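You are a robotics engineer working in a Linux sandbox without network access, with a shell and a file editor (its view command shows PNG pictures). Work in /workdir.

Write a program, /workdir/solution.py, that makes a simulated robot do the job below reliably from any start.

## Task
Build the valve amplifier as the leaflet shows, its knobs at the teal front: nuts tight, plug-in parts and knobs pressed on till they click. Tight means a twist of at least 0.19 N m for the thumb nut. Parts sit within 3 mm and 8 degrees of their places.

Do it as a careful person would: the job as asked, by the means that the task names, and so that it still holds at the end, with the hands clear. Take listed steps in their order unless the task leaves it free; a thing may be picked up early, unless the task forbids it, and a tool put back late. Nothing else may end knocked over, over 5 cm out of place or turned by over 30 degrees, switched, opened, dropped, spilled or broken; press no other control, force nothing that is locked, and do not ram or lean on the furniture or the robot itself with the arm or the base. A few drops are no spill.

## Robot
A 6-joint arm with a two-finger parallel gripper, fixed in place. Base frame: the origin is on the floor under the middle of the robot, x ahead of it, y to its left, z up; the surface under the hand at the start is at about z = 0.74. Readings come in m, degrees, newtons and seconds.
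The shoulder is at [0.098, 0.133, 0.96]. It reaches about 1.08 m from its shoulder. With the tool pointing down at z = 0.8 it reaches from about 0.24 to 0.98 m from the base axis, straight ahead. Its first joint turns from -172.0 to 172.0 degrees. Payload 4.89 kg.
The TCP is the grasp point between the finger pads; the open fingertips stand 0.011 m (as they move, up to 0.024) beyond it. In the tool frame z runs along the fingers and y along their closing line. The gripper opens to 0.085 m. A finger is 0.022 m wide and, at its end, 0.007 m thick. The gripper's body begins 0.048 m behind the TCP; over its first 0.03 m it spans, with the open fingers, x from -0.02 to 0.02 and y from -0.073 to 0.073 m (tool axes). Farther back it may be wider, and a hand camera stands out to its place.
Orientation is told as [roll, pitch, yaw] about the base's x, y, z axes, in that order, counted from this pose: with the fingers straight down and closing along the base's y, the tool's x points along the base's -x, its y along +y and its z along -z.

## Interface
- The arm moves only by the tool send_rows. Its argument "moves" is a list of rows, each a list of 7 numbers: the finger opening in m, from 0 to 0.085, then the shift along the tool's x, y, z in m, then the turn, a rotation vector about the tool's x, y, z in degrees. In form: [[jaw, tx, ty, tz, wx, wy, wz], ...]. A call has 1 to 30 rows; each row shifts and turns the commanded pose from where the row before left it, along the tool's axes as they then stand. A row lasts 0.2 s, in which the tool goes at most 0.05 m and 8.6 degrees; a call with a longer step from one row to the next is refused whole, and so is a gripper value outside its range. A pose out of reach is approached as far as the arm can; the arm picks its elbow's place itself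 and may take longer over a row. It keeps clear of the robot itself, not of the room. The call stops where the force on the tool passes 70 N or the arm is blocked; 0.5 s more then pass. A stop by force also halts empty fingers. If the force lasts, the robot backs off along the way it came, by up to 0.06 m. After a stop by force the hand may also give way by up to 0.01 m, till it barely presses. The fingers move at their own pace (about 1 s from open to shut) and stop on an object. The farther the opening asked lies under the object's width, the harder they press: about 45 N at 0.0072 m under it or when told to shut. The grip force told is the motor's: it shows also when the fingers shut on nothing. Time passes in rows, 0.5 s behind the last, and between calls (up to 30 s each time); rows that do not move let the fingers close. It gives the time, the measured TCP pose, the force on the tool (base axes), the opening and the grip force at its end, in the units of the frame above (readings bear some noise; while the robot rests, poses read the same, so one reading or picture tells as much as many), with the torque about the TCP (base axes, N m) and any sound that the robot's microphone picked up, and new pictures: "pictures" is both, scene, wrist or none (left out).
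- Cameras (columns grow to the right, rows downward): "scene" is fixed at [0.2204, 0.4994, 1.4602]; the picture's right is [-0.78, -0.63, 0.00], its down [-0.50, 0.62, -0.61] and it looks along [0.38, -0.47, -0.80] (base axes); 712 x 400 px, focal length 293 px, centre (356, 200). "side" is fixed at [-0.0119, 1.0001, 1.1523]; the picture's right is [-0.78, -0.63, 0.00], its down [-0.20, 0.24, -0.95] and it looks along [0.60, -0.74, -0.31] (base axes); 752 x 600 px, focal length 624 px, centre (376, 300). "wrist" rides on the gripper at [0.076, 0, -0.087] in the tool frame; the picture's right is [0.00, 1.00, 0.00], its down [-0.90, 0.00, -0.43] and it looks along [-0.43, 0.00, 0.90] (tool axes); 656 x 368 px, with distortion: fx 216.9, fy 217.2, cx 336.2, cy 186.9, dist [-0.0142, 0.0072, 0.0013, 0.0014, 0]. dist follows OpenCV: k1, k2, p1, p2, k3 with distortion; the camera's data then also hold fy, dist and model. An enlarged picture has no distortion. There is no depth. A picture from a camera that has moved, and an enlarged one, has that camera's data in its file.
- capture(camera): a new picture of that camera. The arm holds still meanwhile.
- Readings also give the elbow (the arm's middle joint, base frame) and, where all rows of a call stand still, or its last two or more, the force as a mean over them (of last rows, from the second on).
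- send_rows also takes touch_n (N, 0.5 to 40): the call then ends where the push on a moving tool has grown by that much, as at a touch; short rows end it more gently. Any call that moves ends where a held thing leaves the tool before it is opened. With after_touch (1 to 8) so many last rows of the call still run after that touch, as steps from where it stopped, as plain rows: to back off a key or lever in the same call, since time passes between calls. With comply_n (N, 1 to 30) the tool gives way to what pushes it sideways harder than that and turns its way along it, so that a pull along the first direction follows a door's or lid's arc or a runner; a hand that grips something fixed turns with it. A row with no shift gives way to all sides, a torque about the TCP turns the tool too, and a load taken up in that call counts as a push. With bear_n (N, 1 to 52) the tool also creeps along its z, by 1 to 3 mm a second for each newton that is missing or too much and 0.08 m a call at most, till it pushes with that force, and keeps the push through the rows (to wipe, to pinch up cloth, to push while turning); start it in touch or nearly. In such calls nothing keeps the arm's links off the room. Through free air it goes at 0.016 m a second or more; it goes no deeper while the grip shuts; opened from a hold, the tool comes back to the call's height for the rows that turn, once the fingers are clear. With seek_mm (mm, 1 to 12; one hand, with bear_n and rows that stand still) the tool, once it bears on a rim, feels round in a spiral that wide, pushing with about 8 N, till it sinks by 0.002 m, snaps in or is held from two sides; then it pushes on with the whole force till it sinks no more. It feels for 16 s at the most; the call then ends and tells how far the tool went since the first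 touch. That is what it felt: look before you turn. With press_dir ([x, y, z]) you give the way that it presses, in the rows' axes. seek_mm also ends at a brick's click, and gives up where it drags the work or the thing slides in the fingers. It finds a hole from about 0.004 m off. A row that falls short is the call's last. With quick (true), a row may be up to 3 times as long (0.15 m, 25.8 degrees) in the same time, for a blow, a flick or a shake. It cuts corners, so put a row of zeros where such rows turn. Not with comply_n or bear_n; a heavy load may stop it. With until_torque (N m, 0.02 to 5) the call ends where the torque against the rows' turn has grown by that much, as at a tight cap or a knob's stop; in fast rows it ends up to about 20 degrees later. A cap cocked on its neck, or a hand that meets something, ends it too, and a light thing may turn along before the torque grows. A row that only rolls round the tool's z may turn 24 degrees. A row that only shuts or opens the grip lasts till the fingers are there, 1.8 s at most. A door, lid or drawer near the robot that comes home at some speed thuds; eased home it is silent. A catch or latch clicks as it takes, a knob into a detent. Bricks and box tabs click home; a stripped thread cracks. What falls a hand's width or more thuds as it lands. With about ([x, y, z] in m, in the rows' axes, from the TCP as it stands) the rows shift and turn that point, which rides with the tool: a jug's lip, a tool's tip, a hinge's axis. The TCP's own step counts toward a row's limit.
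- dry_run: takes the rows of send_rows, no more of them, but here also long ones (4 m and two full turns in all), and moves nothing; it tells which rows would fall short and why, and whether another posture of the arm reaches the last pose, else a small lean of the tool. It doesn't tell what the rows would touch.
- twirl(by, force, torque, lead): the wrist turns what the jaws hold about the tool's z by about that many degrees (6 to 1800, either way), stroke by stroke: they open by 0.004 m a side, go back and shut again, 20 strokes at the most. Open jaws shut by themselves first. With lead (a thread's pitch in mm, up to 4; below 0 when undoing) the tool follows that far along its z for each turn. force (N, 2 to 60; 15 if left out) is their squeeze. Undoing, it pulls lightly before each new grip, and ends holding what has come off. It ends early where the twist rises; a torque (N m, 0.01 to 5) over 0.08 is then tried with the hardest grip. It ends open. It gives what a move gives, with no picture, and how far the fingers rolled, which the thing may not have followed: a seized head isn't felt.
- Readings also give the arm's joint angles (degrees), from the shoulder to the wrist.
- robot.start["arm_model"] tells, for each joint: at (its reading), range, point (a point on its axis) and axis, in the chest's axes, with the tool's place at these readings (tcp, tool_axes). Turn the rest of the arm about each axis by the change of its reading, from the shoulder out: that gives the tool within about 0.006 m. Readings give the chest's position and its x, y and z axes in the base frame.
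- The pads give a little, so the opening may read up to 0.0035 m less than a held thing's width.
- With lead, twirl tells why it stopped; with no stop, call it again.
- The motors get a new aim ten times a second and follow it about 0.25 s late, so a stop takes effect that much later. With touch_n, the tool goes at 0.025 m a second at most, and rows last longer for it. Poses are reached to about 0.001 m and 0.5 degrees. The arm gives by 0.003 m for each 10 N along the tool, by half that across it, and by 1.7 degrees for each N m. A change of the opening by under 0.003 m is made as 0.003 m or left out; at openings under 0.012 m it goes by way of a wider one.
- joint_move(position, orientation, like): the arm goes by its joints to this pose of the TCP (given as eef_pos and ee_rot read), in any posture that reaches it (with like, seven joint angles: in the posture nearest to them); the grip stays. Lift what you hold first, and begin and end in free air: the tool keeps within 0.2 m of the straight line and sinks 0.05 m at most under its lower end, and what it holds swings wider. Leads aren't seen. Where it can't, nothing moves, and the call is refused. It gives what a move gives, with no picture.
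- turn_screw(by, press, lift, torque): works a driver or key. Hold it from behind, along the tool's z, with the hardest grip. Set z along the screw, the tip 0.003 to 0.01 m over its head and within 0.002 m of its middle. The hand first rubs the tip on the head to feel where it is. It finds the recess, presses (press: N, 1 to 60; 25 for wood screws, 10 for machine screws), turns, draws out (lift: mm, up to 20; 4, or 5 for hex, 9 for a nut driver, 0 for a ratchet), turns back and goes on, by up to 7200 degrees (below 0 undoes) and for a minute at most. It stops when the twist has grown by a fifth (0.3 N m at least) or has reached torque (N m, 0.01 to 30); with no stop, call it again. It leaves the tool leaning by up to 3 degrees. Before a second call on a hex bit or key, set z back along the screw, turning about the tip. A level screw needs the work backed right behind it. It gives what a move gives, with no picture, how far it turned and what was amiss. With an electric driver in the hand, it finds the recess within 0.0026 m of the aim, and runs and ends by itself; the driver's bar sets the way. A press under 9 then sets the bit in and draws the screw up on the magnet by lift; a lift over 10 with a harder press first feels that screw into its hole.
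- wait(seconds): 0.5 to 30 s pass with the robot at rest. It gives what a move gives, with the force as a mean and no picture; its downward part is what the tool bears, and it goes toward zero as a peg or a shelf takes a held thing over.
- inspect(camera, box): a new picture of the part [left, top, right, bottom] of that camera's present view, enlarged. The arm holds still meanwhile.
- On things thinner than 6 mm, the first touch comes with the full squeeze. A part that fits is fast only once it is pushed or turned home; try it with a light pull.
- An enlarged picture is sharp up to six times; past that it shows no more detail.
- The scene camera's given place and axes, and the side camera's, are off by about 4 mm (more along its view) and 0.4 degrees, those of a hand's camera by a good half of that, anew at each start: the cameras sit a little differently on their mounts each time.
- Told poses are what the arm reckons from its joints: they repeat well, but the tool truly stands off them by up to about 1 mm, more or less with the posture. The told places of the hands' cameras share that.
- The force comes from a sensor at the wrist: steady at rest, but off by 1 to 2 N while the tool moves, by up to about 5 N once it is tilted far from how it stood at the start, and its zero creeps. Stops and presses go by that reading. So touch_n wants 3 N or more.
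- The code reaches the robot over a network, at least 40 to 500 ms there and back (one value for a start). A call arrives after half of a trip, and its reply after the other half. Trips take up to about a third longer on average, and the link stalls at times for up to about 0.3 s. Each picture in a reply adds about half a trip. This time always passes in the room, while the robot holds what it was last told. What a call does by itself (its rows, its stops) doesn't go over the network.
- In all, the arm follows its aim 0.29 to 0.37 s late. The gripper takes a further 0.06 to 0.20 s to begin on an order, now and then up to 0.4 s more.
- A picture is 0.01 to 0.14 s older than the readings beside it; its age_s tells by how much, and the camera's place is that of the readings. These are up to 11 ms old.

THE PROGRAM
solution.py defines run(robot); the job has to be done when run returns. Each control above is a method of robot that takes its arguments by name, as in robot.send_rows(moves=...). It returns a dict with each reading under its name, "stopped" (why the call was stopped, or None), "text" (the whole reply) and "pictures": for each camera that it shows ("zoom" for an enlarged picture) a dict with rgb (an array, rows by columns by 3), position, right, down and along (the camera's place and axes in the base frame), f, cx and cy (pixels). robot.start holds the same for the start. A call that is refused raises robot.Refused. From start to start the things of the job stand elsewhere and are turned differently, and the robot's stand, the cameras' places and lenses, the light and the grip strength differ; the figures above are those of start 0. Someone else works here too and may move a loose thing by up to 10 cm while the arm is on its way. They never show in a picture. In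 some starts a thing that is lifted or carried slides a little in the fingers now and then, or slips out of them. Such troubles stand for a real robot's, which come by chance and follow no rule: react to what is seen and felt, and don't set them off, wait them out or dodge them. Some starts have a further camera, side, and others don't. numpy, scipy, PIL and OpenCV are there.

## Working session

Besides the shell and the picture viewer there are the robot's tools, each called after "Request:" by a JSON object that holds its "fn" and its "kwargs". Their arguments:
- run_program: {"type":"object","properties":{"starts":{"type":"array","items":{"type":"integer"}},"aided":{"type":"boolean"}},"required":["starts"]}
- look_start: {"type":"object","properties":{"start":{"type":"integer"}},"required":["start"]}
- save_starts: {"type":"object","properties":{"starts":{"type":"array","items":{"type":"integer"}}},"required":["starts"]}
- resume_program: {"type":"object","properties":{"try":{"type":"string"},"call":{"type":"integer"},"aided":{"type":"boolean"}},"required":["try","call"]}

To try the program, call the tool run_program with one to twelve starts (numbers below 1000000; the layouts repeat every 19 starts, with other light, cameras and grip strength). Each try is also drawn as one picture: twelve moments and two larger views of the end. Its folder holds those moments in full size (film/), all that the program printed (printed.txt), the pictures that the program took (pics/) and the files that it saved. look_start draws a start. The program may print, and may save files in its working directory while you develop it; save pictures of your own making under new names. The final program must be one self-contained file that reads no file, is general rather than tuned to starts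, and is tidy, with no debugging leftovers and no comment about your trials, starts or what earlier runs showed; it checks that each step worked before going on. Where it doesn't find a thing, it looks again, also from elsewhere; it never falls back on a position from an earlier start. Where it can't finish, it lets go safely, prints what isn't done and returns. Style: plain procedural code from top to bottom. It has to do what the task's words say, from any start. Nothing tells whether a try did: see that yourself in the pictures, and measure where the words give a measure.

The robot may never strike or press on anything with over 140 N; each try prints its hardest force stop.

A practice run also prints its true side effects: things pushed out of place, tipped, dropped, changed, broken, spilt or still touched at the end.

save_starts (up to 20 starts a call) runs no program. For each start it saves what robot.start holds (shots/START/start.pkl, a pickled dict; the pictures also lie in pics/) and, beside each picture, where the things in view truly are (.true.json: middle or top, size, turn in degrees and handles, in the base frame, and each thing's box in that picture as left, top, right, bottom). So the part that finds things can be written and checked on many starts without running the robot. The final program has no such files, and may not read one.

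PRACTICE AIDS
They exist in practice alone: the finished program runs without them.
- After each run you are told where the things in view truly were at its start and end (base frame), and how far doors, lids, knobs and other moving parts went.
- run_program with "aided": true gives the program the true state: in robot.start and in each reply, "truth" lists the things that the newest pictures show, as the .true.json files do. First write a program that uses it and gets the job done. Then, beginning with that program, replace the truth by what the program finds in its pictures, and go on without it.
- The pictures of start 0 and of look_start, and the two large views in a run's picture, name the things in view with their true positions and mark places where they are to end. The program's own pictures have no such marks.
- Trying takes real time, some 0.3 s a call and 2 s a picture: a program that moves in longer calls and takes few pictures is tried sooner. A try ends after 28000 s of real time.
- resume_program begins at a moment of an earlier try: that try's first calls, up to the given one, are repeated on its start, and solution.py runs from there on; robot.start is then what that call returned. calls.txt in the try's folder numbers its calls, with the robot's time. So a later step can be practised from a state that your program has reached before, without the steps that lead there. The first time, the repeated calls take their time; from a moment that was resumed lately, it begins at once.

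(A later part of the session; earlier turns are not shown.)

```bash
cd /workdir/dev; cat p5_plan.py
```

```text
# ---------------------------------------------------------------- keeping clear

def outline(shape):
    """Points on the edges of a shape, the middle of these and their greatest distance from it."""
    return kept_outline(shape.tobytes())


@functools.lru_cache(500)
def kept_outline(key):
    points = edges(np.frombuffer(key).reshape(-1, 7), 4 * MM)[0]
    middle = (points.min(0) + points.max(0)) / 2
    return points, middle, norm(points - middle, axis=1).max()


def gap(shape, T, others):
    """The least distance from a shape to the others, up to 30 mm."""
    points, least, back = outline(shape)[0], 30 * MM, inv(T)
    for other, U in others:
        theirs, centre, size = outline(other)
        relative = back @ U
        if distance(shape, apply(relative, [centre]))[0] < size + least:
            mine = apply(inv(relative), points)
            mine = mine[norm(mine - centre, axis=1) < size + least]
            least = min(least, distance(shape, apply(relative, theirs)).min(), distance(other, mine).min(initial=1))
    return least


def lowest(shape, T):
    """How high the lowest point of a shape is above the table."""
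    return apply(T, outline(shape)[0])[:, 2].min() - S['table']


def things_of(*kinds):
    return [thing for thing in S['things'] if thing['kind'] in kinds]


def solids(things):
    return [(SOLID[thing['kind']], thing['T']) for thing in things]


def standing(left_out=None):
    """All that stands on the table."""
    return solids(thing for thing in S['things'] if thing is not left_out) + S['clutter'] + S['rests']


def arm_room(T, others):
    """The room round the forearm and wrist; below zero where the pose can't be taken."""
    arm = solve_arm(T)
    if arm is None:
        return -1.0
    gaps = [distance(shape, apply(inv(U), arm[1])).min() for shape, U in others]
    return min([arm[1][:, 2].min() - S['table']] + gaps) - 0.085


def room(T, opening, others):
    """The room round the hand and arm in a pose."""
    links = arm_room(T, others)
    if links < 0:
        return links
    hand = hand_shape(round(opening, 4))
    return min(links, lowest(hand[2:], T) - 2 * MM, gap(hand[:6], T, others), gap(hand[6:], T, others) - 4 * MM)


def moving_bodies():
    """The hand and what it holds, in the tool frame."""
    if S['held'] is None:
        return [(hand_shape(OPEN), np.eye(4))]
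    return [(hand_shape(round(S['width'], 3)), np.eye(4)), (SOLID[S['held']['kind']], S['grip'])]


def route(A, B):
    """Poses that rise from A, swing over everything and come down to B, or None."""
    bodies, others = moving_bodies(), standing(S['held'])
    near = norm((A - B)[:2, 3]) < 0.02 and norm(turn_of(inv(A) @ B)) < 10
    still_strained = lambda P: not solve_arm(A) and not solve_arm(P)
    for height in (0.0, 0.05, 0.07, 0.1, 0.14, 0.2, 0.3)[0 if near else 1 if S['held'] else 3:]:
        ends = [raised(T, max(0, height - min(lowest(shape, T @ G) for shape, G in bodies))) for T in (A, B)]
        way = sweep(*ends)
        if not way or any(arm_room(P, others) < -0.01 for P in itertools.dropwhile(still_strained, way)):
            continue
        checked = [P for one, other in zip([ends[0]] + way, way) for P in between(one, other, 0.02, 10)]
        gaps = (min(gap(shape, P @ G, others), lowest(shape, P @ G)) for P in checked for shape, G in bodies)
        if all(free > (0.003 if near else 0.015) for free in gaps):
            return between(A, ends[0]) + way + between(ends[1], B)
    return None


def move(poses, jaw=None, **options):
    """Drive through the poses; it is trouble if the part in the hand is lost or something is in the way."""
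    reply = send(poses, None if S['held'] else jaw, **options)
    gone = 'left the tool' in str(reply['stopped'])
    if S['held'] and (gone or reply['width'] < max(S['width'] - 5 * MM, S['width'] / 3)):
        thing, S['held'] = S['held'], None
        thing['T'] = S['tool'] @ S['grip']
        send([S['aim']], S['width'] + 8 * MM)
        forget(thing)
        raise Trouble(f"the {thing['kind']} slipped out of the fingers")
    if reply['stopped'] and not options:
        raise Trouble('the move was stopped: ' + reply['stopped'])
    return reply


def arrived(T):
    return norm((S['tool'] - T)[:3, 3]) < 4 * MM


def detour(A, B):
    """A route by way of a pose nearer to the robot, or None."""
    for radius, height in ((0.55, 0.25), (0.65, 0.3)):
        outward = heading(A[:3, 3] + B[:3, 3] - 2 * S['shoulder'])
        via = hand_pose(apply(yawed((*S['shoulder'][:2], S['table']), outward), (radius, 0, height)), outward)
        if (first := route(A, via)) and (second := route(via, B)):
            return first + second
    return None


def travel(goal, jaw=None):
    """Go to a pose over the top of things."""
    way = route(S['aim'], goal) or detour(S['aim'], goal)
    if way is None:
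        raise Trouble('there is no free way')
    move(way, jaw)
    if not arrived(goal):
        raise Trouble('the arm fell short of its aim')


def forget(thing):
    """The thing is no longer where it was thought to be."""
    S['things'] = [other for other in S['things'] if other is not thing]
    S['lost'][thing['kind']] = middle_of(thing['kind'], thing['T'])
    S['refuted'].append(thing)


# ---------------------------------------------------------------- looking

# Turns and leans of the hand that show a thing from three sides.
AROUND = ((-70, 0), (0, 30), (70, 0))


def shoot(frame):
    """An enlarged picture of this part of the wrist camera's view."""
    picture = S['robot'].inspect(camera='wrist', box=[int(v) for v in frame])['pictures']['zoom']
    S['looks'] += 1
    change = inv(S['tool'] @ S['mount']) @ told_camera(picture)
    S['mount'] = S['mount'] @ pose(change[:3, 3] / S['looks'], turn_of(change) / S['looks'])
    return make_view(picture, True) | {'frame': frame, 'stock': [dict(thing) for thing in S['things']]}


def look(point, size):
    """An enlarged wrist picture of what lies within size of a point."""
    lens = S['lens']
    local = apply(inv(S['tool'] @ S['mount'] @ S['twist']), point)
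    middle = local[:2] / local[2] * lens['f'] + (lens['cx'], lens['cy'])
    whole = np.array(lens['rgb'].shape[1::-1])
    half = np.minimum(max(45, size * lens['f'] / local[2]), whole / 2)
    middle = np.clip(middle, half, whole - half)
    return shoot(np.r_[middle - half, middle + half])


def look_at(thing, margin=15 * MM):
    _, middle, radius = outline(SOLID[thing['kind']])
    return look(apply(thing['T'], middle), radius + margin)


def viewpoint(point, yaw, lean, height, slant=20):
    """The hand's pose that puts the camera this high above a point, which then lies slant degrees off the tool's z."""
    T = hand_pose((0, 0, 0), yaw, lean)
    ray = T[:3, :3] @ (-np.sin(np.radians(slant)), 0, np.cos(np.radians(slant)))
    return at(T, point + ray * height / ray[2] - (T @ S['mount'])[:3, 3])


def go_to_see(point, poses, others):
    """Go to the first of the poses that can be taken and from which the point is in sight."""
    for T in poses:
        eye = (T @ S['mount'])[:3, 3]
        blocked = any(hidden(shape, apply(inv(U), point[None]), apply(inv(U), eye))[0] for shape, U in others)
        if not blocked and room(T, OPEN, standing()) > 8 * MM and (way := route(S['aim'], T)):
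            move(way, OPEN)
            if arrived(T):
                return True
    return False


def views_of(thing, turns, height, margin=15 * MM):
    """Pictures of a thing with the hand turned in these ways, as far as the arm can get there."""
    point, views = middle_of(thing['kind'], thing['T']), []
    outward = heading(point - S['shoulder'])
    for turn, lean in turns:
        choices = (turn, lean, height), (turn / 2, 15, height + 0.04), (turn / 6, 30, height), (turn / 10, 45, height)
        poses = [viewpoint(point, outward + yaw, *rest) for yaw, *rest in choices]
        if thing['seat'] is None and go_to_see(point, poses, standing(thing)) or go_to_see(point, poses, []):
            views.append(look_at(thing, margin))
    if not views:
        if thing['seat'] is None:
            forget(thing)
        raise Trouble(f"no view of the {thing['kind']} is within reach")
    return views


# ---------------------------------------------------------------- choosing grasps

# Leans of the hand, in degrees.
SLIGHT = (0, -15, 15, -23, 23, -30, 30)
ANY_LEAN = (*SLIGHT, -37, 37, -45, 45)
TIPPING = (-55, -45, -35, 35, 45, 55)


def spare():
    """How much wider than a part the fingers open, and the room that they must keep from other things."""
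    return (4 * MM, 0.3 * MM) if S['cramped'] else (10 * MM, 1.5 * MM)


def upright(T):
    return squared_up(T) == UPRIGHT


def lies_flat(T):
    return np.abs(T[2, :3]).max() > 0.9995


def squared_up(T):
    """The turn that lays a part on the face on which it lies most nearly."""
    axis = np.abs(T[2, :3]).argmax()
    sign = np.sign(T[2, axis])
    return [(0, -90 * sign, 0), (90 * sign, 0, 0), UPRIGHT if sign > 0 else UPSIDE_DOWN][axis]


def grasps(kind, T, leans):
    """Ways to hold a part as it lies: the hand's pose in the part's frame and the width."""
    for x, y, tip, *widths in GRIP[kind]:
        top = SOLID[kind][:, 4].max()
        if upright(T):
            angles = range(0, 360, 15 if kind in ROUND else 10 if kind == 'board' else 90)
            ways = [(yawed((0, 0, 0), a)[:3, 0], widths[a // 90 % 2]) for a in angles]
            up, point = UP, np.array([x, y, tip + 7]) * MM
        else:
            up, point = np.round(pose(turn=squared_up(T))[2, :3]), np.array([0, 0, top / 2])
            sizes = (*np.multiply(widths, MM), top)
            ways = [(sign * np.eye(3)[k], sizes[k] / MM) for k in range(3) for sign in (-1, 1) if up[k] == 0]
        shifts = [(x * MM, 0, -z * MM) for x in (0, -5, 5, -10, 10) for z in (0, 4)] if S['cramped'] else [(0, 0, 0)]
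        for (closing, width), lean, shift in itertools.product(ways, leans, shifts):
            G = np.eye(4)
            G[:3, :3] = np.array([np.cross(up, closing), closing, -up]).T
            G = at(G, point) @ pose(shift, (0, lean, 0)) @ pose((0, 0, 7 * MM - fingertip(width * MM)))
            yield G, width * MM


def clear_of_floor(kind, G, width, T, goal):
    """Shift a grasp so that the pads stay above what the part rests on. At the goal, a nut may fall the last bit."""
    for attitude, margin in ((T, 2.2 * MM), (goal, -1.5 * MM if kind == 'nut' and not upright(goal) else 2.2 * MM)):
        up = np.round(pose(turn=squared_up(attitude))[2, :3])
        pads = apply(G, outline(hand_shape(round(width, 4))[:2])[0])
        floor = (outline(SOLID[kind])[0] @ up).min() if kind not in BIG else 0
        G = at(G, G[:3, 3] + up * max(0, floor + margin - (pads @ up).min()))
    return G


def bite(kind, G, width):
    """How far the pads reach past a part's axis."""
    if kind in BIG:
        return 11 * MM
    bottom, top = SHAPE[kind][0, 3:5] if kind in ROUND else SOLID[kind][0, 3:5] + (5 * MM, -5 * MM)
    x, _, z = apply(inv(G), np.linspace(bottom + MM, top - MM, 20)[:, None] * UP).T
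    return np.minimum(11 * MM - np.abs(x), fingertip(width) - z).max()


def drawn_back(T, G, length):
    """The hand's pose before a grasp: as nearly above the part at T as the plane of the pads allows."""
    hand, up = T @ G, T[:3, 2] if upright(T) else UP
    return at(hand, hand[:3, 3] + length * unit(up - (up @ hand[:3, 1]) * hand[:3, 1]))


def roomy_grasps(thing, T, goal, leans):
    """The grasps with room for the hand, for a part that lies at T and is to end the same way up as the goal."""
    kind, others, (wider, least) = thing['kind'], standing(thing), spare()
    for G, width in grasps(kind, T, leans):
        G = clear_of_floor(kind, G, width, T, goal)
        level = abs((goal @ G)[2, 1]) < 0.2 and (goal @ G)[2, 2] < -0.5
        firm = level and bite(kind, G, width) > 1.2 * MM
        if firm and solve_arm(raised(T @ G, 0.1)) and solve_arm(drawn_back(T, G, 0.06)):
            own = gap(hand_shape(round(width + wider, 4)), T @ G, [(SOLID[kind], T)]) if kind in BIG else 1
            if own > least and (free := min(room(T @ G, width + wider, others), 2 * own)) > least:
                yield G, width, free


def strain(T):
    """The cost of a pose of the hand: it grows as the hand leans and as the wrist turns from its middle."""
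    return 8 * (1 + T[2, 2]) + 0.2 * abs(wrap(heading(T[:3, 1]) - 90 - heading(T[:3, 3] - S['shoulder']))) / 180


def plan(thing, goals, leans):
    """The best grasp that takes a part to one of the goals, which come with a cost each: grasp, width and goal."""
    T, others, options = thing['T'], standing(thing), []
    for G, width, free in roomy_grasps(thing, T, goals[0][0], leans) if goals else []:
        effort = 12 * MM / free + 4 * MM / bite(thing['kind'], G, width) + 20 * width + 200 * (T @ G)[2, 3]
        effort += S['doubt'] * S['dice'].random() + strain(T @ G)
        options += [(cost + effort + strain(goal @ G), G, width, goal) for goal, cost in goals]
    best, rooms = (np.inf,), {}
    for cost, G, width, goal in sorted(options, key=lambda option: option[0]):
        if cost + 0.4 > best[0]:
            break
        key = np.round(goal @ G + 1e-6, 3).tobytes(), width
        if key not in rooms:
            rooms[key] = room(goal @ G, width + 4 * MM, others) if solve_arm(raised(goal @ G, 0.09)) else -1
        if rooms[key] > 1.5 * MM and cost + 12 * MM / rooms[key] < best[0]:
            best = cost + 12 * MM / rooms[key], G, width, goal
    return best[1:] or None


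def free_poses(thing, turn, near, step=20):
    """Poses on the bare table, well within reach, in which a thing can rest turned so; each with a cost."""
    kind, others = thing['kind'], standing(thing)
    need = 0.07 if kind in BIG else 0.04
    places = np.argwhere(S['bare'][::8, ::8] > need) * 8 * CELL + S['corner']
    places = np.c_[places, np.full(len(places), S['table'])]
    clear = np.min([distance(shape, apply(inv(U), places + 0.01 * UP)) for shape, U in others], 0)
    radius = norm((places - S['shoulder'])[:, :2], axis=1)
    costs = 4 * norm(places - near, axis=1) + 3 * np.abs(radius - 0.6) + 0.04 / np.clip(clear - need + 0.02, 0.01, 0.08)
    rest, rim = resting(kind, turn), outline(SOLID[kind][:1])[0]
    goals, taken = [], []
    for k in np.argsort(costs):
        if clear[k] > need and 0.36 < radius[k] < 0.86 and all(norm(places[k] - place) > 0.06 for place in taken):
            poses = [yawed(places[k], yaw) @ rest for yaw in range(0, 360, step)]
            if kind in BIG:
                poses = [T for T in poses if read_map('bare', apply(T, rim)).all()]
                poses = [T for T in poses if gap(SOLID[kind], T, others) > 8 * MM]
            cost = costs[k] + S['doubt'] * S['dice'].random()
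            goals += [(T, cost) for T in poses]
            taken += [places[k]] if poses else []
        if len(taken) == 12:
            break
    return goals


def next_move(thing, seat):
    """Grasp, width, goal and whether the goal is the seat; if not, it is a handier pose on the table."""
    kind, T = thing['kind'], thing['T']
    near = T[:3, 3] if seat is None else (T[:3, 3] + seat[:3, 3]) / 2
    on_table = lambda turn, step=20: free_poses(thing, turn, near, step)
    if upright(T):
        turns = range(0, 360, 15) if kind in ROUND else (0, 180) if kind == 'regulator' else (0,)
        ready = seat is not None and (kind in BIG or T[2, 2] > 0.985)
        seats = [(seat @ yawed((0, 0, 0), turn), 0) for turn in turns if ready]
        direct = plan(thing, seats, SLIGHT if kind in BIG else (0,))
        aside = None if direct else plan(thing, on_table(UPRIGHT), ANY_LEAN)
        direct = direct or (None if aside else plan(thing, seats, ANY_LEAN))
    elif squared_up(T) == UPSIDE_DOWN:
        direct, aside = None, (plan(thing, on_table(ON_SIDE), TIPPING) or plan(thing, on_table(ON_END), TIPPING)
                               or plan(thing, on_table(UPSIDE_DOWN), ANY_LEAN))
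    else:
        direct, aside = None, plan(thing, on_table(UPRIGHT), TIPPING)
        if not aside:
            handy = [(goal, cost) for goal, cost in on_table(squared_up(T), 30)
                     if goal[:3, 2] @ unit(S['shoulder'] - goal[:3, 3]) > 0
                     and any(free > 6 * MM for _, _, free in roomy_grasps(thing, goal, np.eye(4), (-45, 45)))]
            aside = plan(thing, handy, ANY_LEAN)
    return (*direct, True) if direct else (*aside, False) if aside else None


def odd_grasps(kind, T):
    """Grasps of a small part at any angle and off its middle: cost, the hand's pose and the width."""
    grid = np.mgrid[-25:26, -25:26, -1:70].reshape(3, -1).T * MM
    skin = apply(T, grid[np.abs(distance(SOLID[kind], grid) + 0.25 * MM) < 0.55 * MM])
    leans, shifts, depths = (0, -20, 20, -35, 35), range(-15, 16, 5), (-5, -1, 2, 5)
    for yaw, lean, x, z in itertools.product(range(0, 360, 10), leans, shifts, depths):
        tips = hand_pose(middle_of(kind, T), yaw, lean) @ pose((x * MM, 0, -z * MM))
        points = apply(inv(tips), skin)
        depth = np.minimum(11 * MM - np.abs(points[:, 0]), -points[:, 2])
        if depth.max() > 2 * MM and tips[2, 3] - 11 * MM * abs(tips[2, 0]) > skin[:, 2].min() + MM:
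            held = points[depth > 0]
            low, high = held[:, 1].min(), held[:, 1].max()
            taper = (np.ptp(points[depth > -2 * MM, 1]) - np.ptp(points[depth > 2 * MM, 1])) / (4 * MM)
            skew = held[held[:, 1] < low + MM].mean(0) - held[held[:, 1] > high - MM].mean(0)
            width = high - low
            cost = taper + 3 * np.hypot(skew[0], skew[2]) / (width + MM) + 40 * width + abs(lean) / 200 + abs(x) / 50
            yield cost, tips @ pose((0, (low + high) / 2, -fingertip(width))), width


def rescue(thing):
    """For a small part that is hemmed in: an odd grasp, its width and a goal on the table, or None."""
    kind, T, others, options = thing['kind'], thing['T'], standing(thing), []
    for cost, hand, width in odd_grasps(kind, T) if kind not in BIG else ():
        if cost < 2.8 and solve_arm(raised(hand, 0.1)) and (free := room(hand, width + spare()[0], others)) > -MM:
            cost += 2 * MM / (free + 2 * MM) + 0.1 * S['doubt'] * S['dice'].random()
            options.append((cost, inv(T) @ hand, width))
    goals = sorted(free_poses(thing, turn_of(T), T[:3, 3], 30), key=lambda item: item[1] + norm((item[0] - T)[:3, :3]))
    for (_, G, width), (goal, _) in itertools.product(sorted(options, key=lambda option: option[0])[:10], goals):
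        if solve_arm(raised(goal @ G, 0.09)) and room(goal @ G, width + 16 * MM, others) > MM:
            return G, width, goal, False
    return None
```

```bash
cd /workdir/dev; cat p6_find.py
```

```text
# ---------------------------------------------------------------- colours

# Ranges of hue (degrees), saturation and brightness (the table's is 1).
COLOURS = {
    'table': (192, 218, 0.22, 0.5, 0.35, 9), 'tape': (42, 70, 0.13, 0.4, 0.9, 9), 'green': (85, 165, 0.1, 1, 0.1, 9),
    'teal': (155, 194, 0.2, 1, 0.15, 9), 'navy': (208, 240, 0.5, 1, 0.15, 9), 'yellow': (38, 65, 0.4, 1, 0.2, 9),
    'orange': (10, 35, 0.5, 1, 0.3, 9), 'wood': (22, 42, 0.25, 0.6, 0.4, 9), 'red': (330, 370, 0.25, 1, 0.05, 9),
    'dark': (0, 360, 0, 1, 0, 0.42), 'grey': (0, 360, 0, 0.2, 0.2, 9), 'metal': (0, 360, 0, 0.2, 0.42, 9),
    'dull': (0, 360, 0, 0.2, 0.2, 1.15), 'paper': (0, 90, 0, 0.35, 0.7, 9), 'bright': (0, 360, 0, 1, 1.15, 9),
}
# The colours of which a part always shows some, and its further colours.
PAINT = {
    'chassis': ('grey', ''), 'board': ('green', ''), 'plate': ('dark', ''), 'holder': ('wood', 'dull'),
    'capacitor': ('yellow', 'metal bright'), 'transformer': ('navy paper', 'metal'), 'regulator': ('red', 'dark'),
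    'relay': ('orange', ''), 'sleeve': ('metal', 'dark'), 'nut': ('yellow', 'bright dark'), 'knob': ('grey', 'dark'),
    'valve': ('metal', 'dark'), 'hem': ('grey', 'tape'),
}
# A colour that the part must show, and where: this tells its ends or its front and back apart.
MARKS = {kind: (colour, np.array(prisms)) for kind, (colour, prisms) in {
    'chassis': ('teal', [box(0, -63.4, 10.6, 10.6, 180, 0.4), box(0, -64.8, 4, 8, 180, 0.4)]),
    'board': ('navy', [box(x, y, 9.6, 9.6, 12, 12) for x, y in SHAFTS]),
    'plate': ('teal', [box(0, -59, 0, 0, 180, 0.5)]),
    'capacitor': ('dark', [rod(0, 0, 20, 20, 22.2)]),
    'transformer': ('paper metal', [box(0, 0, 28.5, 28.5, 30, 19)]),
    'regulator': ('red', [box(0, 0, 13, 26, 15.9, 29.9), box(0, 0, 20, 29.1, 3, 29.9)]),
}.items()}


def table_colour(rgb):
    """The median of a picture's table-blue pixels, or None if it shows few."""
    red, green, blue = rgb[::3, ::3].reshape(-1, 3).T + 3.0
    table = (blue > 1.28 * red) & (blue < 2.3 * red) & (blue > 1.04 * green) & (green > 1.12 * red)
    return np.median(np.c_[red, green, blue][table], 0) if table.mean() > 0.04 else None


def coloured(view, names):
    """Which pixels have one of the named colours. The table serves as the colour chart."""
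    if 'hsv' not in view:
        table = table_colour(view['rgb'])
        S['tint'] = S['tint'] if table is None else table
        balanced = (view['smooth'] ** 2 - 7) * (0.638, 0.844, 1) / S['tint']
        view['hsv'] = cv2.cvtColor(np.float32(balanced), cv2.COLOR_RGB2HSV)
    hue, saturation, value = np.moveaxis(view['hsv'], 2, 0)
    for name in set(names.split()) - set(view):
        h0, h1, s0, s1, v0, v1 = COLOURS[name]
        in_hue = (hue - h0) % 360 <= h1 - h0
        view[name] = in_hue & (saturation >= s0) & (saturation <= s1) & (value >= v0) & (value < v1)
    return np.float32(np.any([view[name] for name in names.split()], 0))


def colours_of(kind, ground):
    """The colours that tell a part from this ground."""
    return ' '.join(name for name in ' '.join(PAINT[kind]).split() if name not in ground.split())


def share_of(names, points, views, others=()):
    """The share of the points that show these colours, where they are in sight."""
    shown = []
    for view in views:
        seen = points[in_sight(view, points, others)]
        shown += list(sample(coloured(view, names), project(view, seen)[0])) if len(seen) else []
    return np.sum(shown) / (len(shown) + 5)


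def stripes(T, view):
    """How strongly the place of a valve's pins is striped lengthwise."""
    across = unit(np.cross(T[:3, 2], camera_of(view)[:3, 3] - T[:3, 3]))
    axis = T[:3, 3] + np.linspace(MM, 8 * MM, 29)[:, None, None] * T[:3, 2]
    grid = axis + np.linspace(-7 * MM, 7 * MM, 29)[:, None] * across
    patch = np.log(sample(view['smooth'], project(view, grid)[0]).mean(2))
    return np.abs(np.diff(patch.mean(0))).mean() - np.abs(np.diff(patch.mean(1))).mean()


def mark_seen(kind, T, views):
    """How much of a part's mark shows where this pose puts it. Pins that don't show are likeliest underneath."""
    if kind == 'valve':
        return np.clip(sum(stripes(T, view) / len(views) for view in views) / 0.015 - 1.5, 0, 1) + 0.3 * T[2, 2]
    if kind not in MARKS:
        return 0.0
    colour, prisms = MARKS[kind]
    core = SHAPE[kind] - np.array([0, 0, 0, -1, 1, 1, 1]) * 0.8 * MM
    return share_of(colour, apply(T, edges(prisms, MM)[0]), views, [(core, T)])


def paint_seen(kind, T, views, others=()):
    """How surely a part's main colour shows where this pose puts it, from 0 to 1."""
    points, middle, _ = outline(SOLID[kind][:1])
    points = np.vstack([middle + k * (points - middle) for k in (0.4, 0.85)])
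    return min(1, 3 * share_of(PAINT[kind][0], apply(T, points), views, others))


# ---------------------------------------------------------------- finding things

# Maps of the table have cells of this size and reach this far from the middle of the kit.
CELL, SPAN = 2 * MM, 0.6
COMPASS = np.array([(np.cos(angle), np.sin(angle)) for angle in np.arange(12) * np.pi / 6])


def covered(view, others):
    """Which pixels the outlines of these shapes enclose."""
    mask = np.zeros(view['rgb'].shape[:2], np.float32)
    for shape, T in others:
        pixels, depth = project(view, apply(T, outline(shape)[0]))
        if (depth > 0.03).any():
            hull = cv2.convexHull(np.int32(pixels[depth > 0.03]))
            cv2.polylines(cv2.fillConvexPoly(mask, hull, 1), [hull], True, 1, 7)
    return mask


def unhidden(view, others=()):
    """Which pixels show neither the hand nor one of the others."""
    rows, columns = view['rgb'].shape[:2]
    if 'open' not in view:
        pixels = np.mgrid[4:columns - 3:8, 4:rows - 3:8].T
        free = in_sight(view, locate(view, pixels, S['table']).reshape(-1, 3), border=0).reshape(pixels.shape[:2])
        view['open'] = cv2.resize(cv2.erode(np.float32(free), None), (columns, rows), interpolation=cv2.INTER_NEAREST)
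    return view['open'] * (1 - covered(view, others))


def from_above(views, paints, corner, cells, height, others=()):
    """Maps of a level plane: for each paint the share of the views that show it there, and last how many see it."""
    maps = np.zeros((len(paints) + 1, cells, cells), np.float32)
    plane = np.array([[0, CELL, corner[0]], [CELL, 0, corner[1]], [0, 0, height], [0, 0, 1]])
    for view in views:
        mask = unhidden(view, others)
        lens = np.array([[view['f'], 0, view['centre'][0]], [0, view['f'], view['centre'][1]], [0, 0, 1]])
        for total, image in zip(maps, [coloured(view, names) * mask for names in paints] + [mask]):
            total += cv2.warpPerspective(image, lens @ (inv(camera_of(view)) @ plane)[:3], (cells, cells),
                                         flags=cv2.WARP_INVERSE_MAP | cv2.INTER_LINEAR)
    return [*(maps[:-1] / np.maximum(maps[-1], 0.5)), maps[-1]]


def resting(kind, turn):
    """A part's pose when it rests on the origin, turned so."""
    T = pose(turn=turn)
    points = apply(T, outline(SOLID[kind])[0])
    return at(T, -np.r_[(points.min(0) + points.max(0))[:2] / 2, points[:, 2].min()])


def candidates(kind, turn, views, centre, half, floor, most, others=(), ground='table tape'):
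    """Poses in which a part's colours and outline stand out from the ground in the views, each with a score."""
    rest = resting(kind, turn)
    body = SOLID[kind][:1]
    top = apply(rest, outline(body)[0])[:, 2].max()
    level = top / 2 + 2 * MM if kind in ROUND and not abs(rest[2, 2]) > 0.9 else top - 0.5 * MM
    corner, cells = np.asarray(centre[:2]) - half, int(2 * half / CELL)
    own, bare = from_above(views, (colours_of(kind, ground), ground), corner, cells, floor + level, others)[:2]
    reach = int(outline(body)[2] / CELL) + 6
    grid = np.mgrid[-reach:reach + 1, -reach:reach + 1].reshape(2, -1).T * CELL
    yaws = [0] if kind in ROUND and abs(rest[2, 2]) > 0.9 else range(0, 180, 5 if reach > 25 else 15)
    mean = lambda image, mask: cv2.filter2D(image, -1, np.float32(mask / mask.sum()), borderType=cv2.BORDER_CONSTANT)
    scores = []
    for yaw in yaws:
        points = apply(inv(yawed((0, 0, 0), yaw) @ rest), np.c_[grid, np.full(len(grid), level)])
        outside = distance(body, points).reshape(2 * reach + 1, -1)
        scores.append(mean(own, outside < 0) + mean(0.5 * (bare - own), (outside > 2 * MM) & (outside < 8 * MM)) - 0.5)
    best, best_yaw = np.max(scores, 0), np.array(yaws)[np.argmax(scores, 0)]
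    peaks = np.argwhere((best == ndimage.maximum_filter(best, 9)) & (best > 0.2))
    peaks = sorted(peaks, key=lambda p: -best[tuple(p)])[:most]
    return [(best[i, j], yawed((*(corner + CELL * np.array([i, j])), floor), best_yaw[i, j]) @ rest) for i, j in peaks]


def middle_of(kind, T):
    return apply(T, outline(SOLID[kind])[1])


def flips(kind, T):
    """The poses that have about the same outline."""
    rim, middle, _ = outline(SOLID[kind][:1])
    turns = ([(0, 0, 180)] if kind in BIG else [(90, 0, 0), (180, 0, 0), (270, 0, 0)] if kind in BLOCKS
             else [] if kind in ('sleeve', 'holder') or kind == 'knob' and abs(T[2, 2]) < 0.5 else [(180, 0, 0)])
    poses = [T @ pose(middle) @ pose(turn=turn) @ pose(-middle) for turn in turns]
    return [T] + [raised(U, 0 if kind in BIG else apply(T, rim)[:, 2].min() - apply(U, rim)[:, 2].min()) for U in poses]


def settle(kind, T, views, reach=4 * MM, others=(), either_way=True, close=False):
    """Fit a resting part to the views. Gives the pose and a score."""
    on_table = lowest(SOLID[kind], T) < 2 * MM and lies_flat(T)
    level = kind not in ('board', 'plate') and (on_table or close and len(views) == 1)
    slack = (reach / MM, reach / MM, 0, 0, 0, 8) if level else (reach / MM, reach / MM, 4, 3, 3, 5)
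    results = []
    for start in flips(kind, T) if either_way else [T]:
        fits = [fit(SHAPE[kind], start, views, slack, reach, others)]
        if close and kind not in BIG:
            slid = slide_onto_edges(SHAPE[kind], start, views, 6 * MM, others)
            fits.append(fit(SHAPE[kind], slid, views, slack, MM, others))
        fitted, score = max(fits, key=lambda result: result[1])
        results.append((score + 0.4 * mark_seen(kind, fitted, views), fitted, score))
    return max(results, key=lambda result: result[0])[1:]


def floor_under(point):
    """The height of the table, or of a large or mounted part that lies under a point."""
    floor = S['table']
    for shape, T in solids(things_of(*BIG) + mounted()):
        x, y, _ = apply(inv(T), point)
        top = apply(T, (x, y, shape[0, 4]))[2]
        if distance(shape[:1], np.array([(x, y, shape[0, 3:5].mean())]))[0] < 0 and floor < top < point[2]:
            floor = top
    return floor


def laid(kind, T):
    """The pose in which a part comes to rest from this one on the level floor under it."""
    centre, up = middle_of(kind, T), T[:3, :3] @ pose(turn=squared_up(T))[2, :3]
    T = pose(centre, unit(np.cross(up, UP) + 1e-9) * np.degrees(np.arccos(min(1, up[2])))) @ pose(-centre) @ T
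    return raised(T, floor_under(centre) - S['table'] - lowest(SOLID[kind], T))


def silhouette(view, paint, point, radius):
    """A picture that is 0.5 on these colours, -0.5 off them and 0 where that can't be seen; small gaps are closed."""
    size = min(radius, 0.025) * view['f'] / project(view, point)[1]
    disc = cv2.getStructuringElement(cv2.MORPH_ELLIPSE, (2 * round(0.1 * size) + 1,) * 2)
    mask = (cv2.morphologyEx(coloured(view, paint), cv2.MORPH_CLOSE, disc) - 0.5) * unhidden(view)
    return cv2.GaussianBlur(np.pad(mask[1:-1, 1:-1], 1), (0, 0), 0.05 * size)


def contrast(mask, pixels, margin):
    """For each group of pixels, how much more the mask holds inside their hull than just outside it."""
    hub = pixels.mean(1, keepdims=True)
    corners = np.take_along_axis(pixels, (pixels @ COMPASS.T).argmax(1)[..., None], 1) - hub
    sides = np.roll(corners, -1, 1) - corners
    rim = np.concatenate([corners + along * sides for along in (0.17, 0.5, 0.83)], 1)
    rings = (0.5, 0.5), (1 - margin, 1), (1 + margin, -1)
    values = sum(weight * sample(mask, hub + scale * rim) for scale, weight in rings)
    return np.average(values, 1, np.tile(norm(sides, axis=2) + 1e-6, 3))


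def outline_poses(kind, point, views, paint, climbers=48, steps=16):
    """Poses near a point in which a part's outline meets that of the colours, by a random search; the best first."""
    _, middle, radius = outline(SOLID[kind][:1])
    body, dice = edges(SOLID[kind][:1], radius / 2)[0] - middle, S['dice']
    masks = [silhouette(view, paint, point, radius) for view in views]
    centres, floor = np.tile(point, (climbers, 1)), S['table'] if kind in BIG else floor_under(point)
    turns = Rotation.from_rotvec(dice.normal(0, (0.2, 0.2, 2) if kind in BIG else 2, (climbers, 3)))
    for size in np.geomspace(0.3, 0.015, 30):
        noise = dice.normal(0, size, (climbers * steps, 6)) * (np.arange(climbers * steps) % steps > 0)[:, None]
        parents = np.repeat(np.arange(climbers), steps)
        centres = centres[parents] + 0.6 * radius * noise[:, :3]
        turns = Rotation.from_rotvec(noise[:, 3:]) * turns[parents]
        points = centres[:, None] + body @ turns.as_matrix().transpose(0, 2, 1)
        afloat = (points[..., 2].min(1) - floor) / radius
        misfit = np.maximum(-afloat, 0.2 * np.minimum(afloat, 1)) + 0.02 * norm(centres - point, axis=1) / radius
        misfit -= sum(contrast(mask, project(view, points)[0], size + 0.02) for view, mask in zip(views, masks))
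        misfit = misfit.reshape(climbers, steps)
        best = (np.arange(climbers) * steps + misfit.argmin(1))[np.argsort(misfit.min(1))]
        centres, turns = centres[best], turns[best]
    poses = [pose(centre, turn) @ pose(-middle) for centre, turn in zip(centres, turns.as_rotvec(degrees=True))]
    return [unrolled(kind, T) for T in poses]


def unrolled(kind, T):
    """The pose of a round part, spun about its axis till its y axis is level. A sleeve's ends are alike."""
    if kind == 'sleeve' and T[2, 2] < 0:
        T = T @ pose((0, 0, SOLID[kind][0, 4]), UPSIDE_DOWN)
    return T @ yawed((0, 0, 0), heading(-T[2])) if kind in ROUND else T


def in_sockets(point):
    """The poses near a point of a valve that has fallen into a free socket, upright or leaning on the plate."""
    valves = solids(thing for thing in mounted() if thing['kind'] == 'valve')
    pivots = [S['chassis'] @ pose(np.array([x, y, 50]) * MM) for x, y in SOCKETS]
    tilts = [pose((0, 0, -17 * MM))] + [yawed((0, 0, 0), yaw) @ pose(turn=(0, 16, 0)) @ pose((0, 0, -13.5 * MM))
                                        for yaw in range(0, 360, 15)]
    return [pivot @ tilt for pivot in pivots for tilt in tilts
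            if norm((pivot[:3, 3] - point)[:2]) < 0.04 and not overlaps('valve', pivot, valves)]


def settle_askew(kind, T, views, others=()):
    """Fit a part that may lie at any slant near this pose: first to its colours, then to the edges."""
    point, middle = middle_of(kind, T), outline(SOLID[kind])[1]
    poses = outline_poses(kind, point, views, colours_of(kind, PAINT[top_deck()['kind']][0]))[:24:3]
    poses += [laid(kind, U) for U in [T] + poses[:4]]
    fits = [settle(kind, start, views, 6 * MM if kind in BIG else 3 * MM, others) for start in poses]
    fits += [settle(kind, start, views, 1.5 * MM, others, False) for start in in_sockets(point) if kind == 'valve']
    if kind not in BIG and max(score for _, score in fits) < 0.55:
        poses = [yawed(S['dice'].normal(point, 5 * MM), yaw) @ pose(turn=turn) @ pose(-middle)
                 for turn in ATTITUDES[kind][:2] + [ON_SIDE] for yaw in range(0, 180, 2)]
        fits += [result for start in poses if (result := settle(kind, start, views, 5 * MM, others))[1] > 0.55]
    T, score = max(fits, key=lambda result: result[1] + 0.05 * lies_flat(result[0]) - sunk(kind, result[0]))
    return unrolled(kind, T), score


def showing(views, point, most=3):
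    """The views that show a point best."""
    good = [view for view in views if in_sight(view, point[None], border=20)[0]]
    return sorted(good, key=lambda view: norm(camera_of(view)[:3, 3] - point) / view['f'])[:most]


def overlaps(kind, T, others):
    points = np.vstack([middle_of(kind, T), (apply(T, outline(SOLID[kind][:1])[0][::7]) + middle_of(kind, T)) / 2])
    return any(distance(shape, apply(inv(U), points)).min() < 0 for shape, U in others)


def sunk(kind, T):
    """Whether a part in this pose would be inside one of the small parts that are mounted."""
    return overlaps(kind, T, solids(thing for thing in mounted() if thing['kind'] not in BIG))


def missing(kind):
    return COUNT[kind] - len(things_of(kind))


def doubted(kind, T):
    """How often a part of this kind was looked for in vain in this pose."""
    return sum(old['kind'] == kind and np.abs(np.abs(old['T'][2, :3]) - np.abs(T[2, :3])).max() < 0.3
               and norm(middle_of(kind, old['T']) - middle_of(kind, T)) < 10 * MM for old in S['refuted'])


def merit_of(kind, T, views, score):
    """A score, less for a pose in which the part's colour is wanting or in which it was looked for in vain."""
    paint = paint_seen(kind, T, views, () if kind in BIG else standing())
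    return score - 0.4 * (1 - paint) - 0.15 * doubted(kind, T)


def likely_poses(kind, turns, views, centre, half, floor, others):
    """Where the views may show a part of this kind: merits and poses."""
    found, reach, either_way = [], 6 * MM if kind in BIG else 4 * MM, kind in (*MARKS, 'relay', 'valve')
    for turn in turns:
        for match, T in candidates(kind, turn, views, centre, half, S['table'] + floor, COUNT[kind] + 6, others):
            near = showing(views, middle_of(kind, T))
            at_hand = kind not in BLOCKS + ROUND or read_map('workplace', middle_of(kind, T))
            if near and at_hand and not overlaps(kind, T, others):
                T, score = settle(kind, T, near, reach, (), either_way)
                merit = merit_of(kind, T, near, score + 0.6 * match) - 0.3 * norm((T[:3, 3] - centre)[:2])
                found.append((merit, kind, T))
    return sorted(found, key=lambda item: -item[0])


def mark_changes(kind, view, earlier):
    """Give a view the colour 'fresh': a part's colours where an earlier picture from there showed something else."""
    rows, columns = view['rgb'].shape[:2]
    points = locate(view, np.mgrid[:columns, :rows].T, S['table'] + 0.03)
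    before = sample(earlier['smooth'], project(earlier, points)[0])
    before *= np.median(view['smooth'] / before, (0, 1))
    change = np.maximum(view['smooth'] - cv2.dilate(before, None), cv2.erode(before, None) - view['smooth'])
    homes = covered(view, [(SOLID[kind], old['T']) for old in earlier['stock'] if old['kind'] == kind])
    same = lambda old, thing: old['kind'] == thing['kind'] != kind and norm((old['T'] - thing['T'])[:3, 3]) < 8 * MM
    moved = [thing for thing in S['things'] if not any(same(old, thing) for old in earlier['stock'])]
    view['open'] = unhidden(view, [(prism[None], thing['T']) for thing in moved for prism in SOLID[thing['kind']]])
    view['fresh'] = ((change.max(2) > 0.5) | (homes > 0)) & (coloured(view, ' '.join(PAINT[kind])) * view['open'] > 0)
    view['main'] = view['fresh'] & (coloured(view, PAINT[kind][0]) > 0)
    return view


def spots(kind, views):
    """Where the views agree that a part's colours have turned up: merits and points, the best first."""
    levels, blur = S['table'] + np.arange(8, 105, 6) * MM, SOLID[kind][0, 5:].min() / 2 / CELL
    votes = []
    for level in levels:
        fresh, main, count = from_above(views, ('fresh', 'main'), S['corner'], len(S['bare']), level)
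        agreed = (fresh + main) / 2 * count / (count + 0.5)
        votes.append(cv2.GaussianBlur(agreed, (0, 0), blur) - 0.5 * (level - S['table']))
    best, found = np.max(votes, 0) * S['workplace'], []
    for i, j in np.argwhere((best == ndimage.maximum_filter(best, 15)) & (best > 0.08)):
        point = np.r_[S['corner'] + CELL * np.array([i, j]), levels[np.argmax([vote[i, j] for vote in votes])]]
        misses = sum(old['kind'] == kind and norm(middle_of(kind, old['T']) - point) < 0.015 for old in S['refuted'])
        found.append((best[i, j] * 0.7 ** misses, point))
    return sorted(found, key=lambda item: -item[0])


def search(kinds, views, centre, half, attitudes=3):
    """Look in the views for the missing parts of these kinds and add the likeliest to the things."""
    found, taken = [], solids(things_of('valve'))
    for kind in filter(missing, kinds):
        floor = 12 * MM if kind in ('board', 'plate') else 0
        others = solids(things_of(*BIG)) if kind in BIG else standing()
        found += likely_poses(kind, ATTITUDES[kind][:attitudes], views, centre, half, floor, others)
        found += poses_in_holder(views) if kind == 'valve' else []
    for merit, kind, T in sorted(found, key=lambda item: -item[0]):
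        if missing(kind) > 0 and merit > 0.7 and not overlaps(kind, T, taken):
            taken.append((SOLID[kind], T))
            known = attitudes == 1 and kind in ('sleeve', 'nut', 'knob', 'valve')
            S['things'].append({'kind': kind, 'T': T, 'seat': None, 'known': known})
            log('found', kind, merit, T)


def holes():
    """The poses of valves in their holder."""
    return [thing['T'] @ pose((x * MM, 0, 5 * MM)) for thing in things_of('holder') for x in (-27, 27)]


def poses_in_holder(views):
    """Where the views may show a valve in its holder: merits and poses."""
    found = []
    for T in holes():
        score = fit(SHAPE['valve'], T, showing(views, T[:3, 3]), (1, 1, 0, 0, 0, 0), 2 * MM, standing())[1]
        found.append((merit_of('valve', T, views, score + (0.5 if mounted() else 1)), 'valve', T))
    return found


def settle_in_holder(T, views):
    """Fit a valve that stands in the holder by way of the holder, which shows better than glass. Else gives None."""
    for k, hole in enumerate(holes()):
        if norm((T - hole)[:3, 3]) < 6 * MM and T[2, 2] > 0.995:
            holder = things_of('holder')[0]
            holder['T'] = settle('holder', holder['T'], views, others=standing(holder))[0]
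            return fit(SHAPE['valve'], holes()[k], views, (0.5, 0.5, 0, 0, 0, 0), MM, [(SOLID['holder'], holder['T'])])
    return None


def find_leaflet(views, centre):
    """The leaflet as an obstacle. It leans away from the parts and is found by its lower edge."""
    fits = []
    sheet = np.c_[np.mgrid[-0.2:0.2:0.02, 0.01:0.2:0.02].reshape(2, -1).T, np.zeros(200)]
    for match, T in candidates('hem', UPRIGHT, views, centre, SPAN, S['table'], 30, ground='table'):
        yaw = heading(T[:3, 0]) + (180 if apply(inv(T), centre)[1] > 0 else 0)
        T = yawed(T[:3, 3], yaw) @ pose((0, -9 * MM, 0), (60, 0, 0))
        paper, table, picture = (share_of(names, apply(T, sheet), views) for names in ('grey tape', 'table', 'green'))
        if paper - 3 * table > 0.3 and picture > 0.02:
            T, score = fit(SHAPE['leaflet'], T, showing(views, T[:3, 3], 4), (15, 15, 0, 0, 0, 2), 12 * MM)
            fits.append((match + score + paper - 3 * table - 2 * norm(T[:3, 3] - centre), T))
    return [(SOLID['leaflet'], T) for _, T in sorted(fits, key=lambda item: -item[0])[:1]]


def map_table(views, centre):
    """Note where the table is bare, and where it ends or lies under large things that are not of the kit."""
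    corner, cells = centre[:2] - SPAN, int(2 * SPAN / CELL)
    bare, seen = from_above(views, ['table'], corner, cells, S['table'])
    share, count = from_above(views, ['table'], corner, cells, S['table'], standing())
    wide = ndimage.distance_transform_edt((share < 0.2) & ((count > 0.5) | (seen < 0.5))) * CELL > 30 * MM
    S['corner'], S['bare'] = corner, ndimage.distance_transform_edt(bare > 0.3) * CELL
    S['workplace'] = ndimage.distance_transform_edt(~wide) * CELL > 33 * MM


def read_map(name, points):
    return ndimage.map_coordinates(S[name], ((np.atleast_2d(points)[:, :2] - S['corner']) / CELL).T, order=0)


def find_clutter(views):
    """What else than the kit stands on the table, as obstacles."""
    share, count = from_above(views, ['table tape'], S['corner'], len(S['bare']), S['table'] + 8 * MM, standing())
    blobs, clutter = ndimage.label(ndimage.binary_opening((share < 0.2) & (count > 0.5), iterations=2))[0], []
    for label, (rows, columns) in enumerate(ndimage.find_objects(blobs), 1):
        blob = blobs[rows, columns] == label
        if 120 * MM ** 2 < blob.sum() * CELL ** 2 < 0.012:
            height = 20 if ndimage.distance_transform_edt(np.pad(blob, 1)).max() * CELL < 14 * MM else 70
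            strips = [box(2 * row + 2, span.start + span.stop - 1, 0, height, 6, 2 * (span.stop - span.start))
                      for row in range(0, len(blob), 3)
                      for span, in ndimage.find_objects(ndimage.label(blob[row:row + 3].any(0))[0])]
            corner = S['corner'] + CELL * np.array([rows.start, columns.start])
            clutter.append((np.array(strips), pose((*corner, S['table']))))
    return clutter
```

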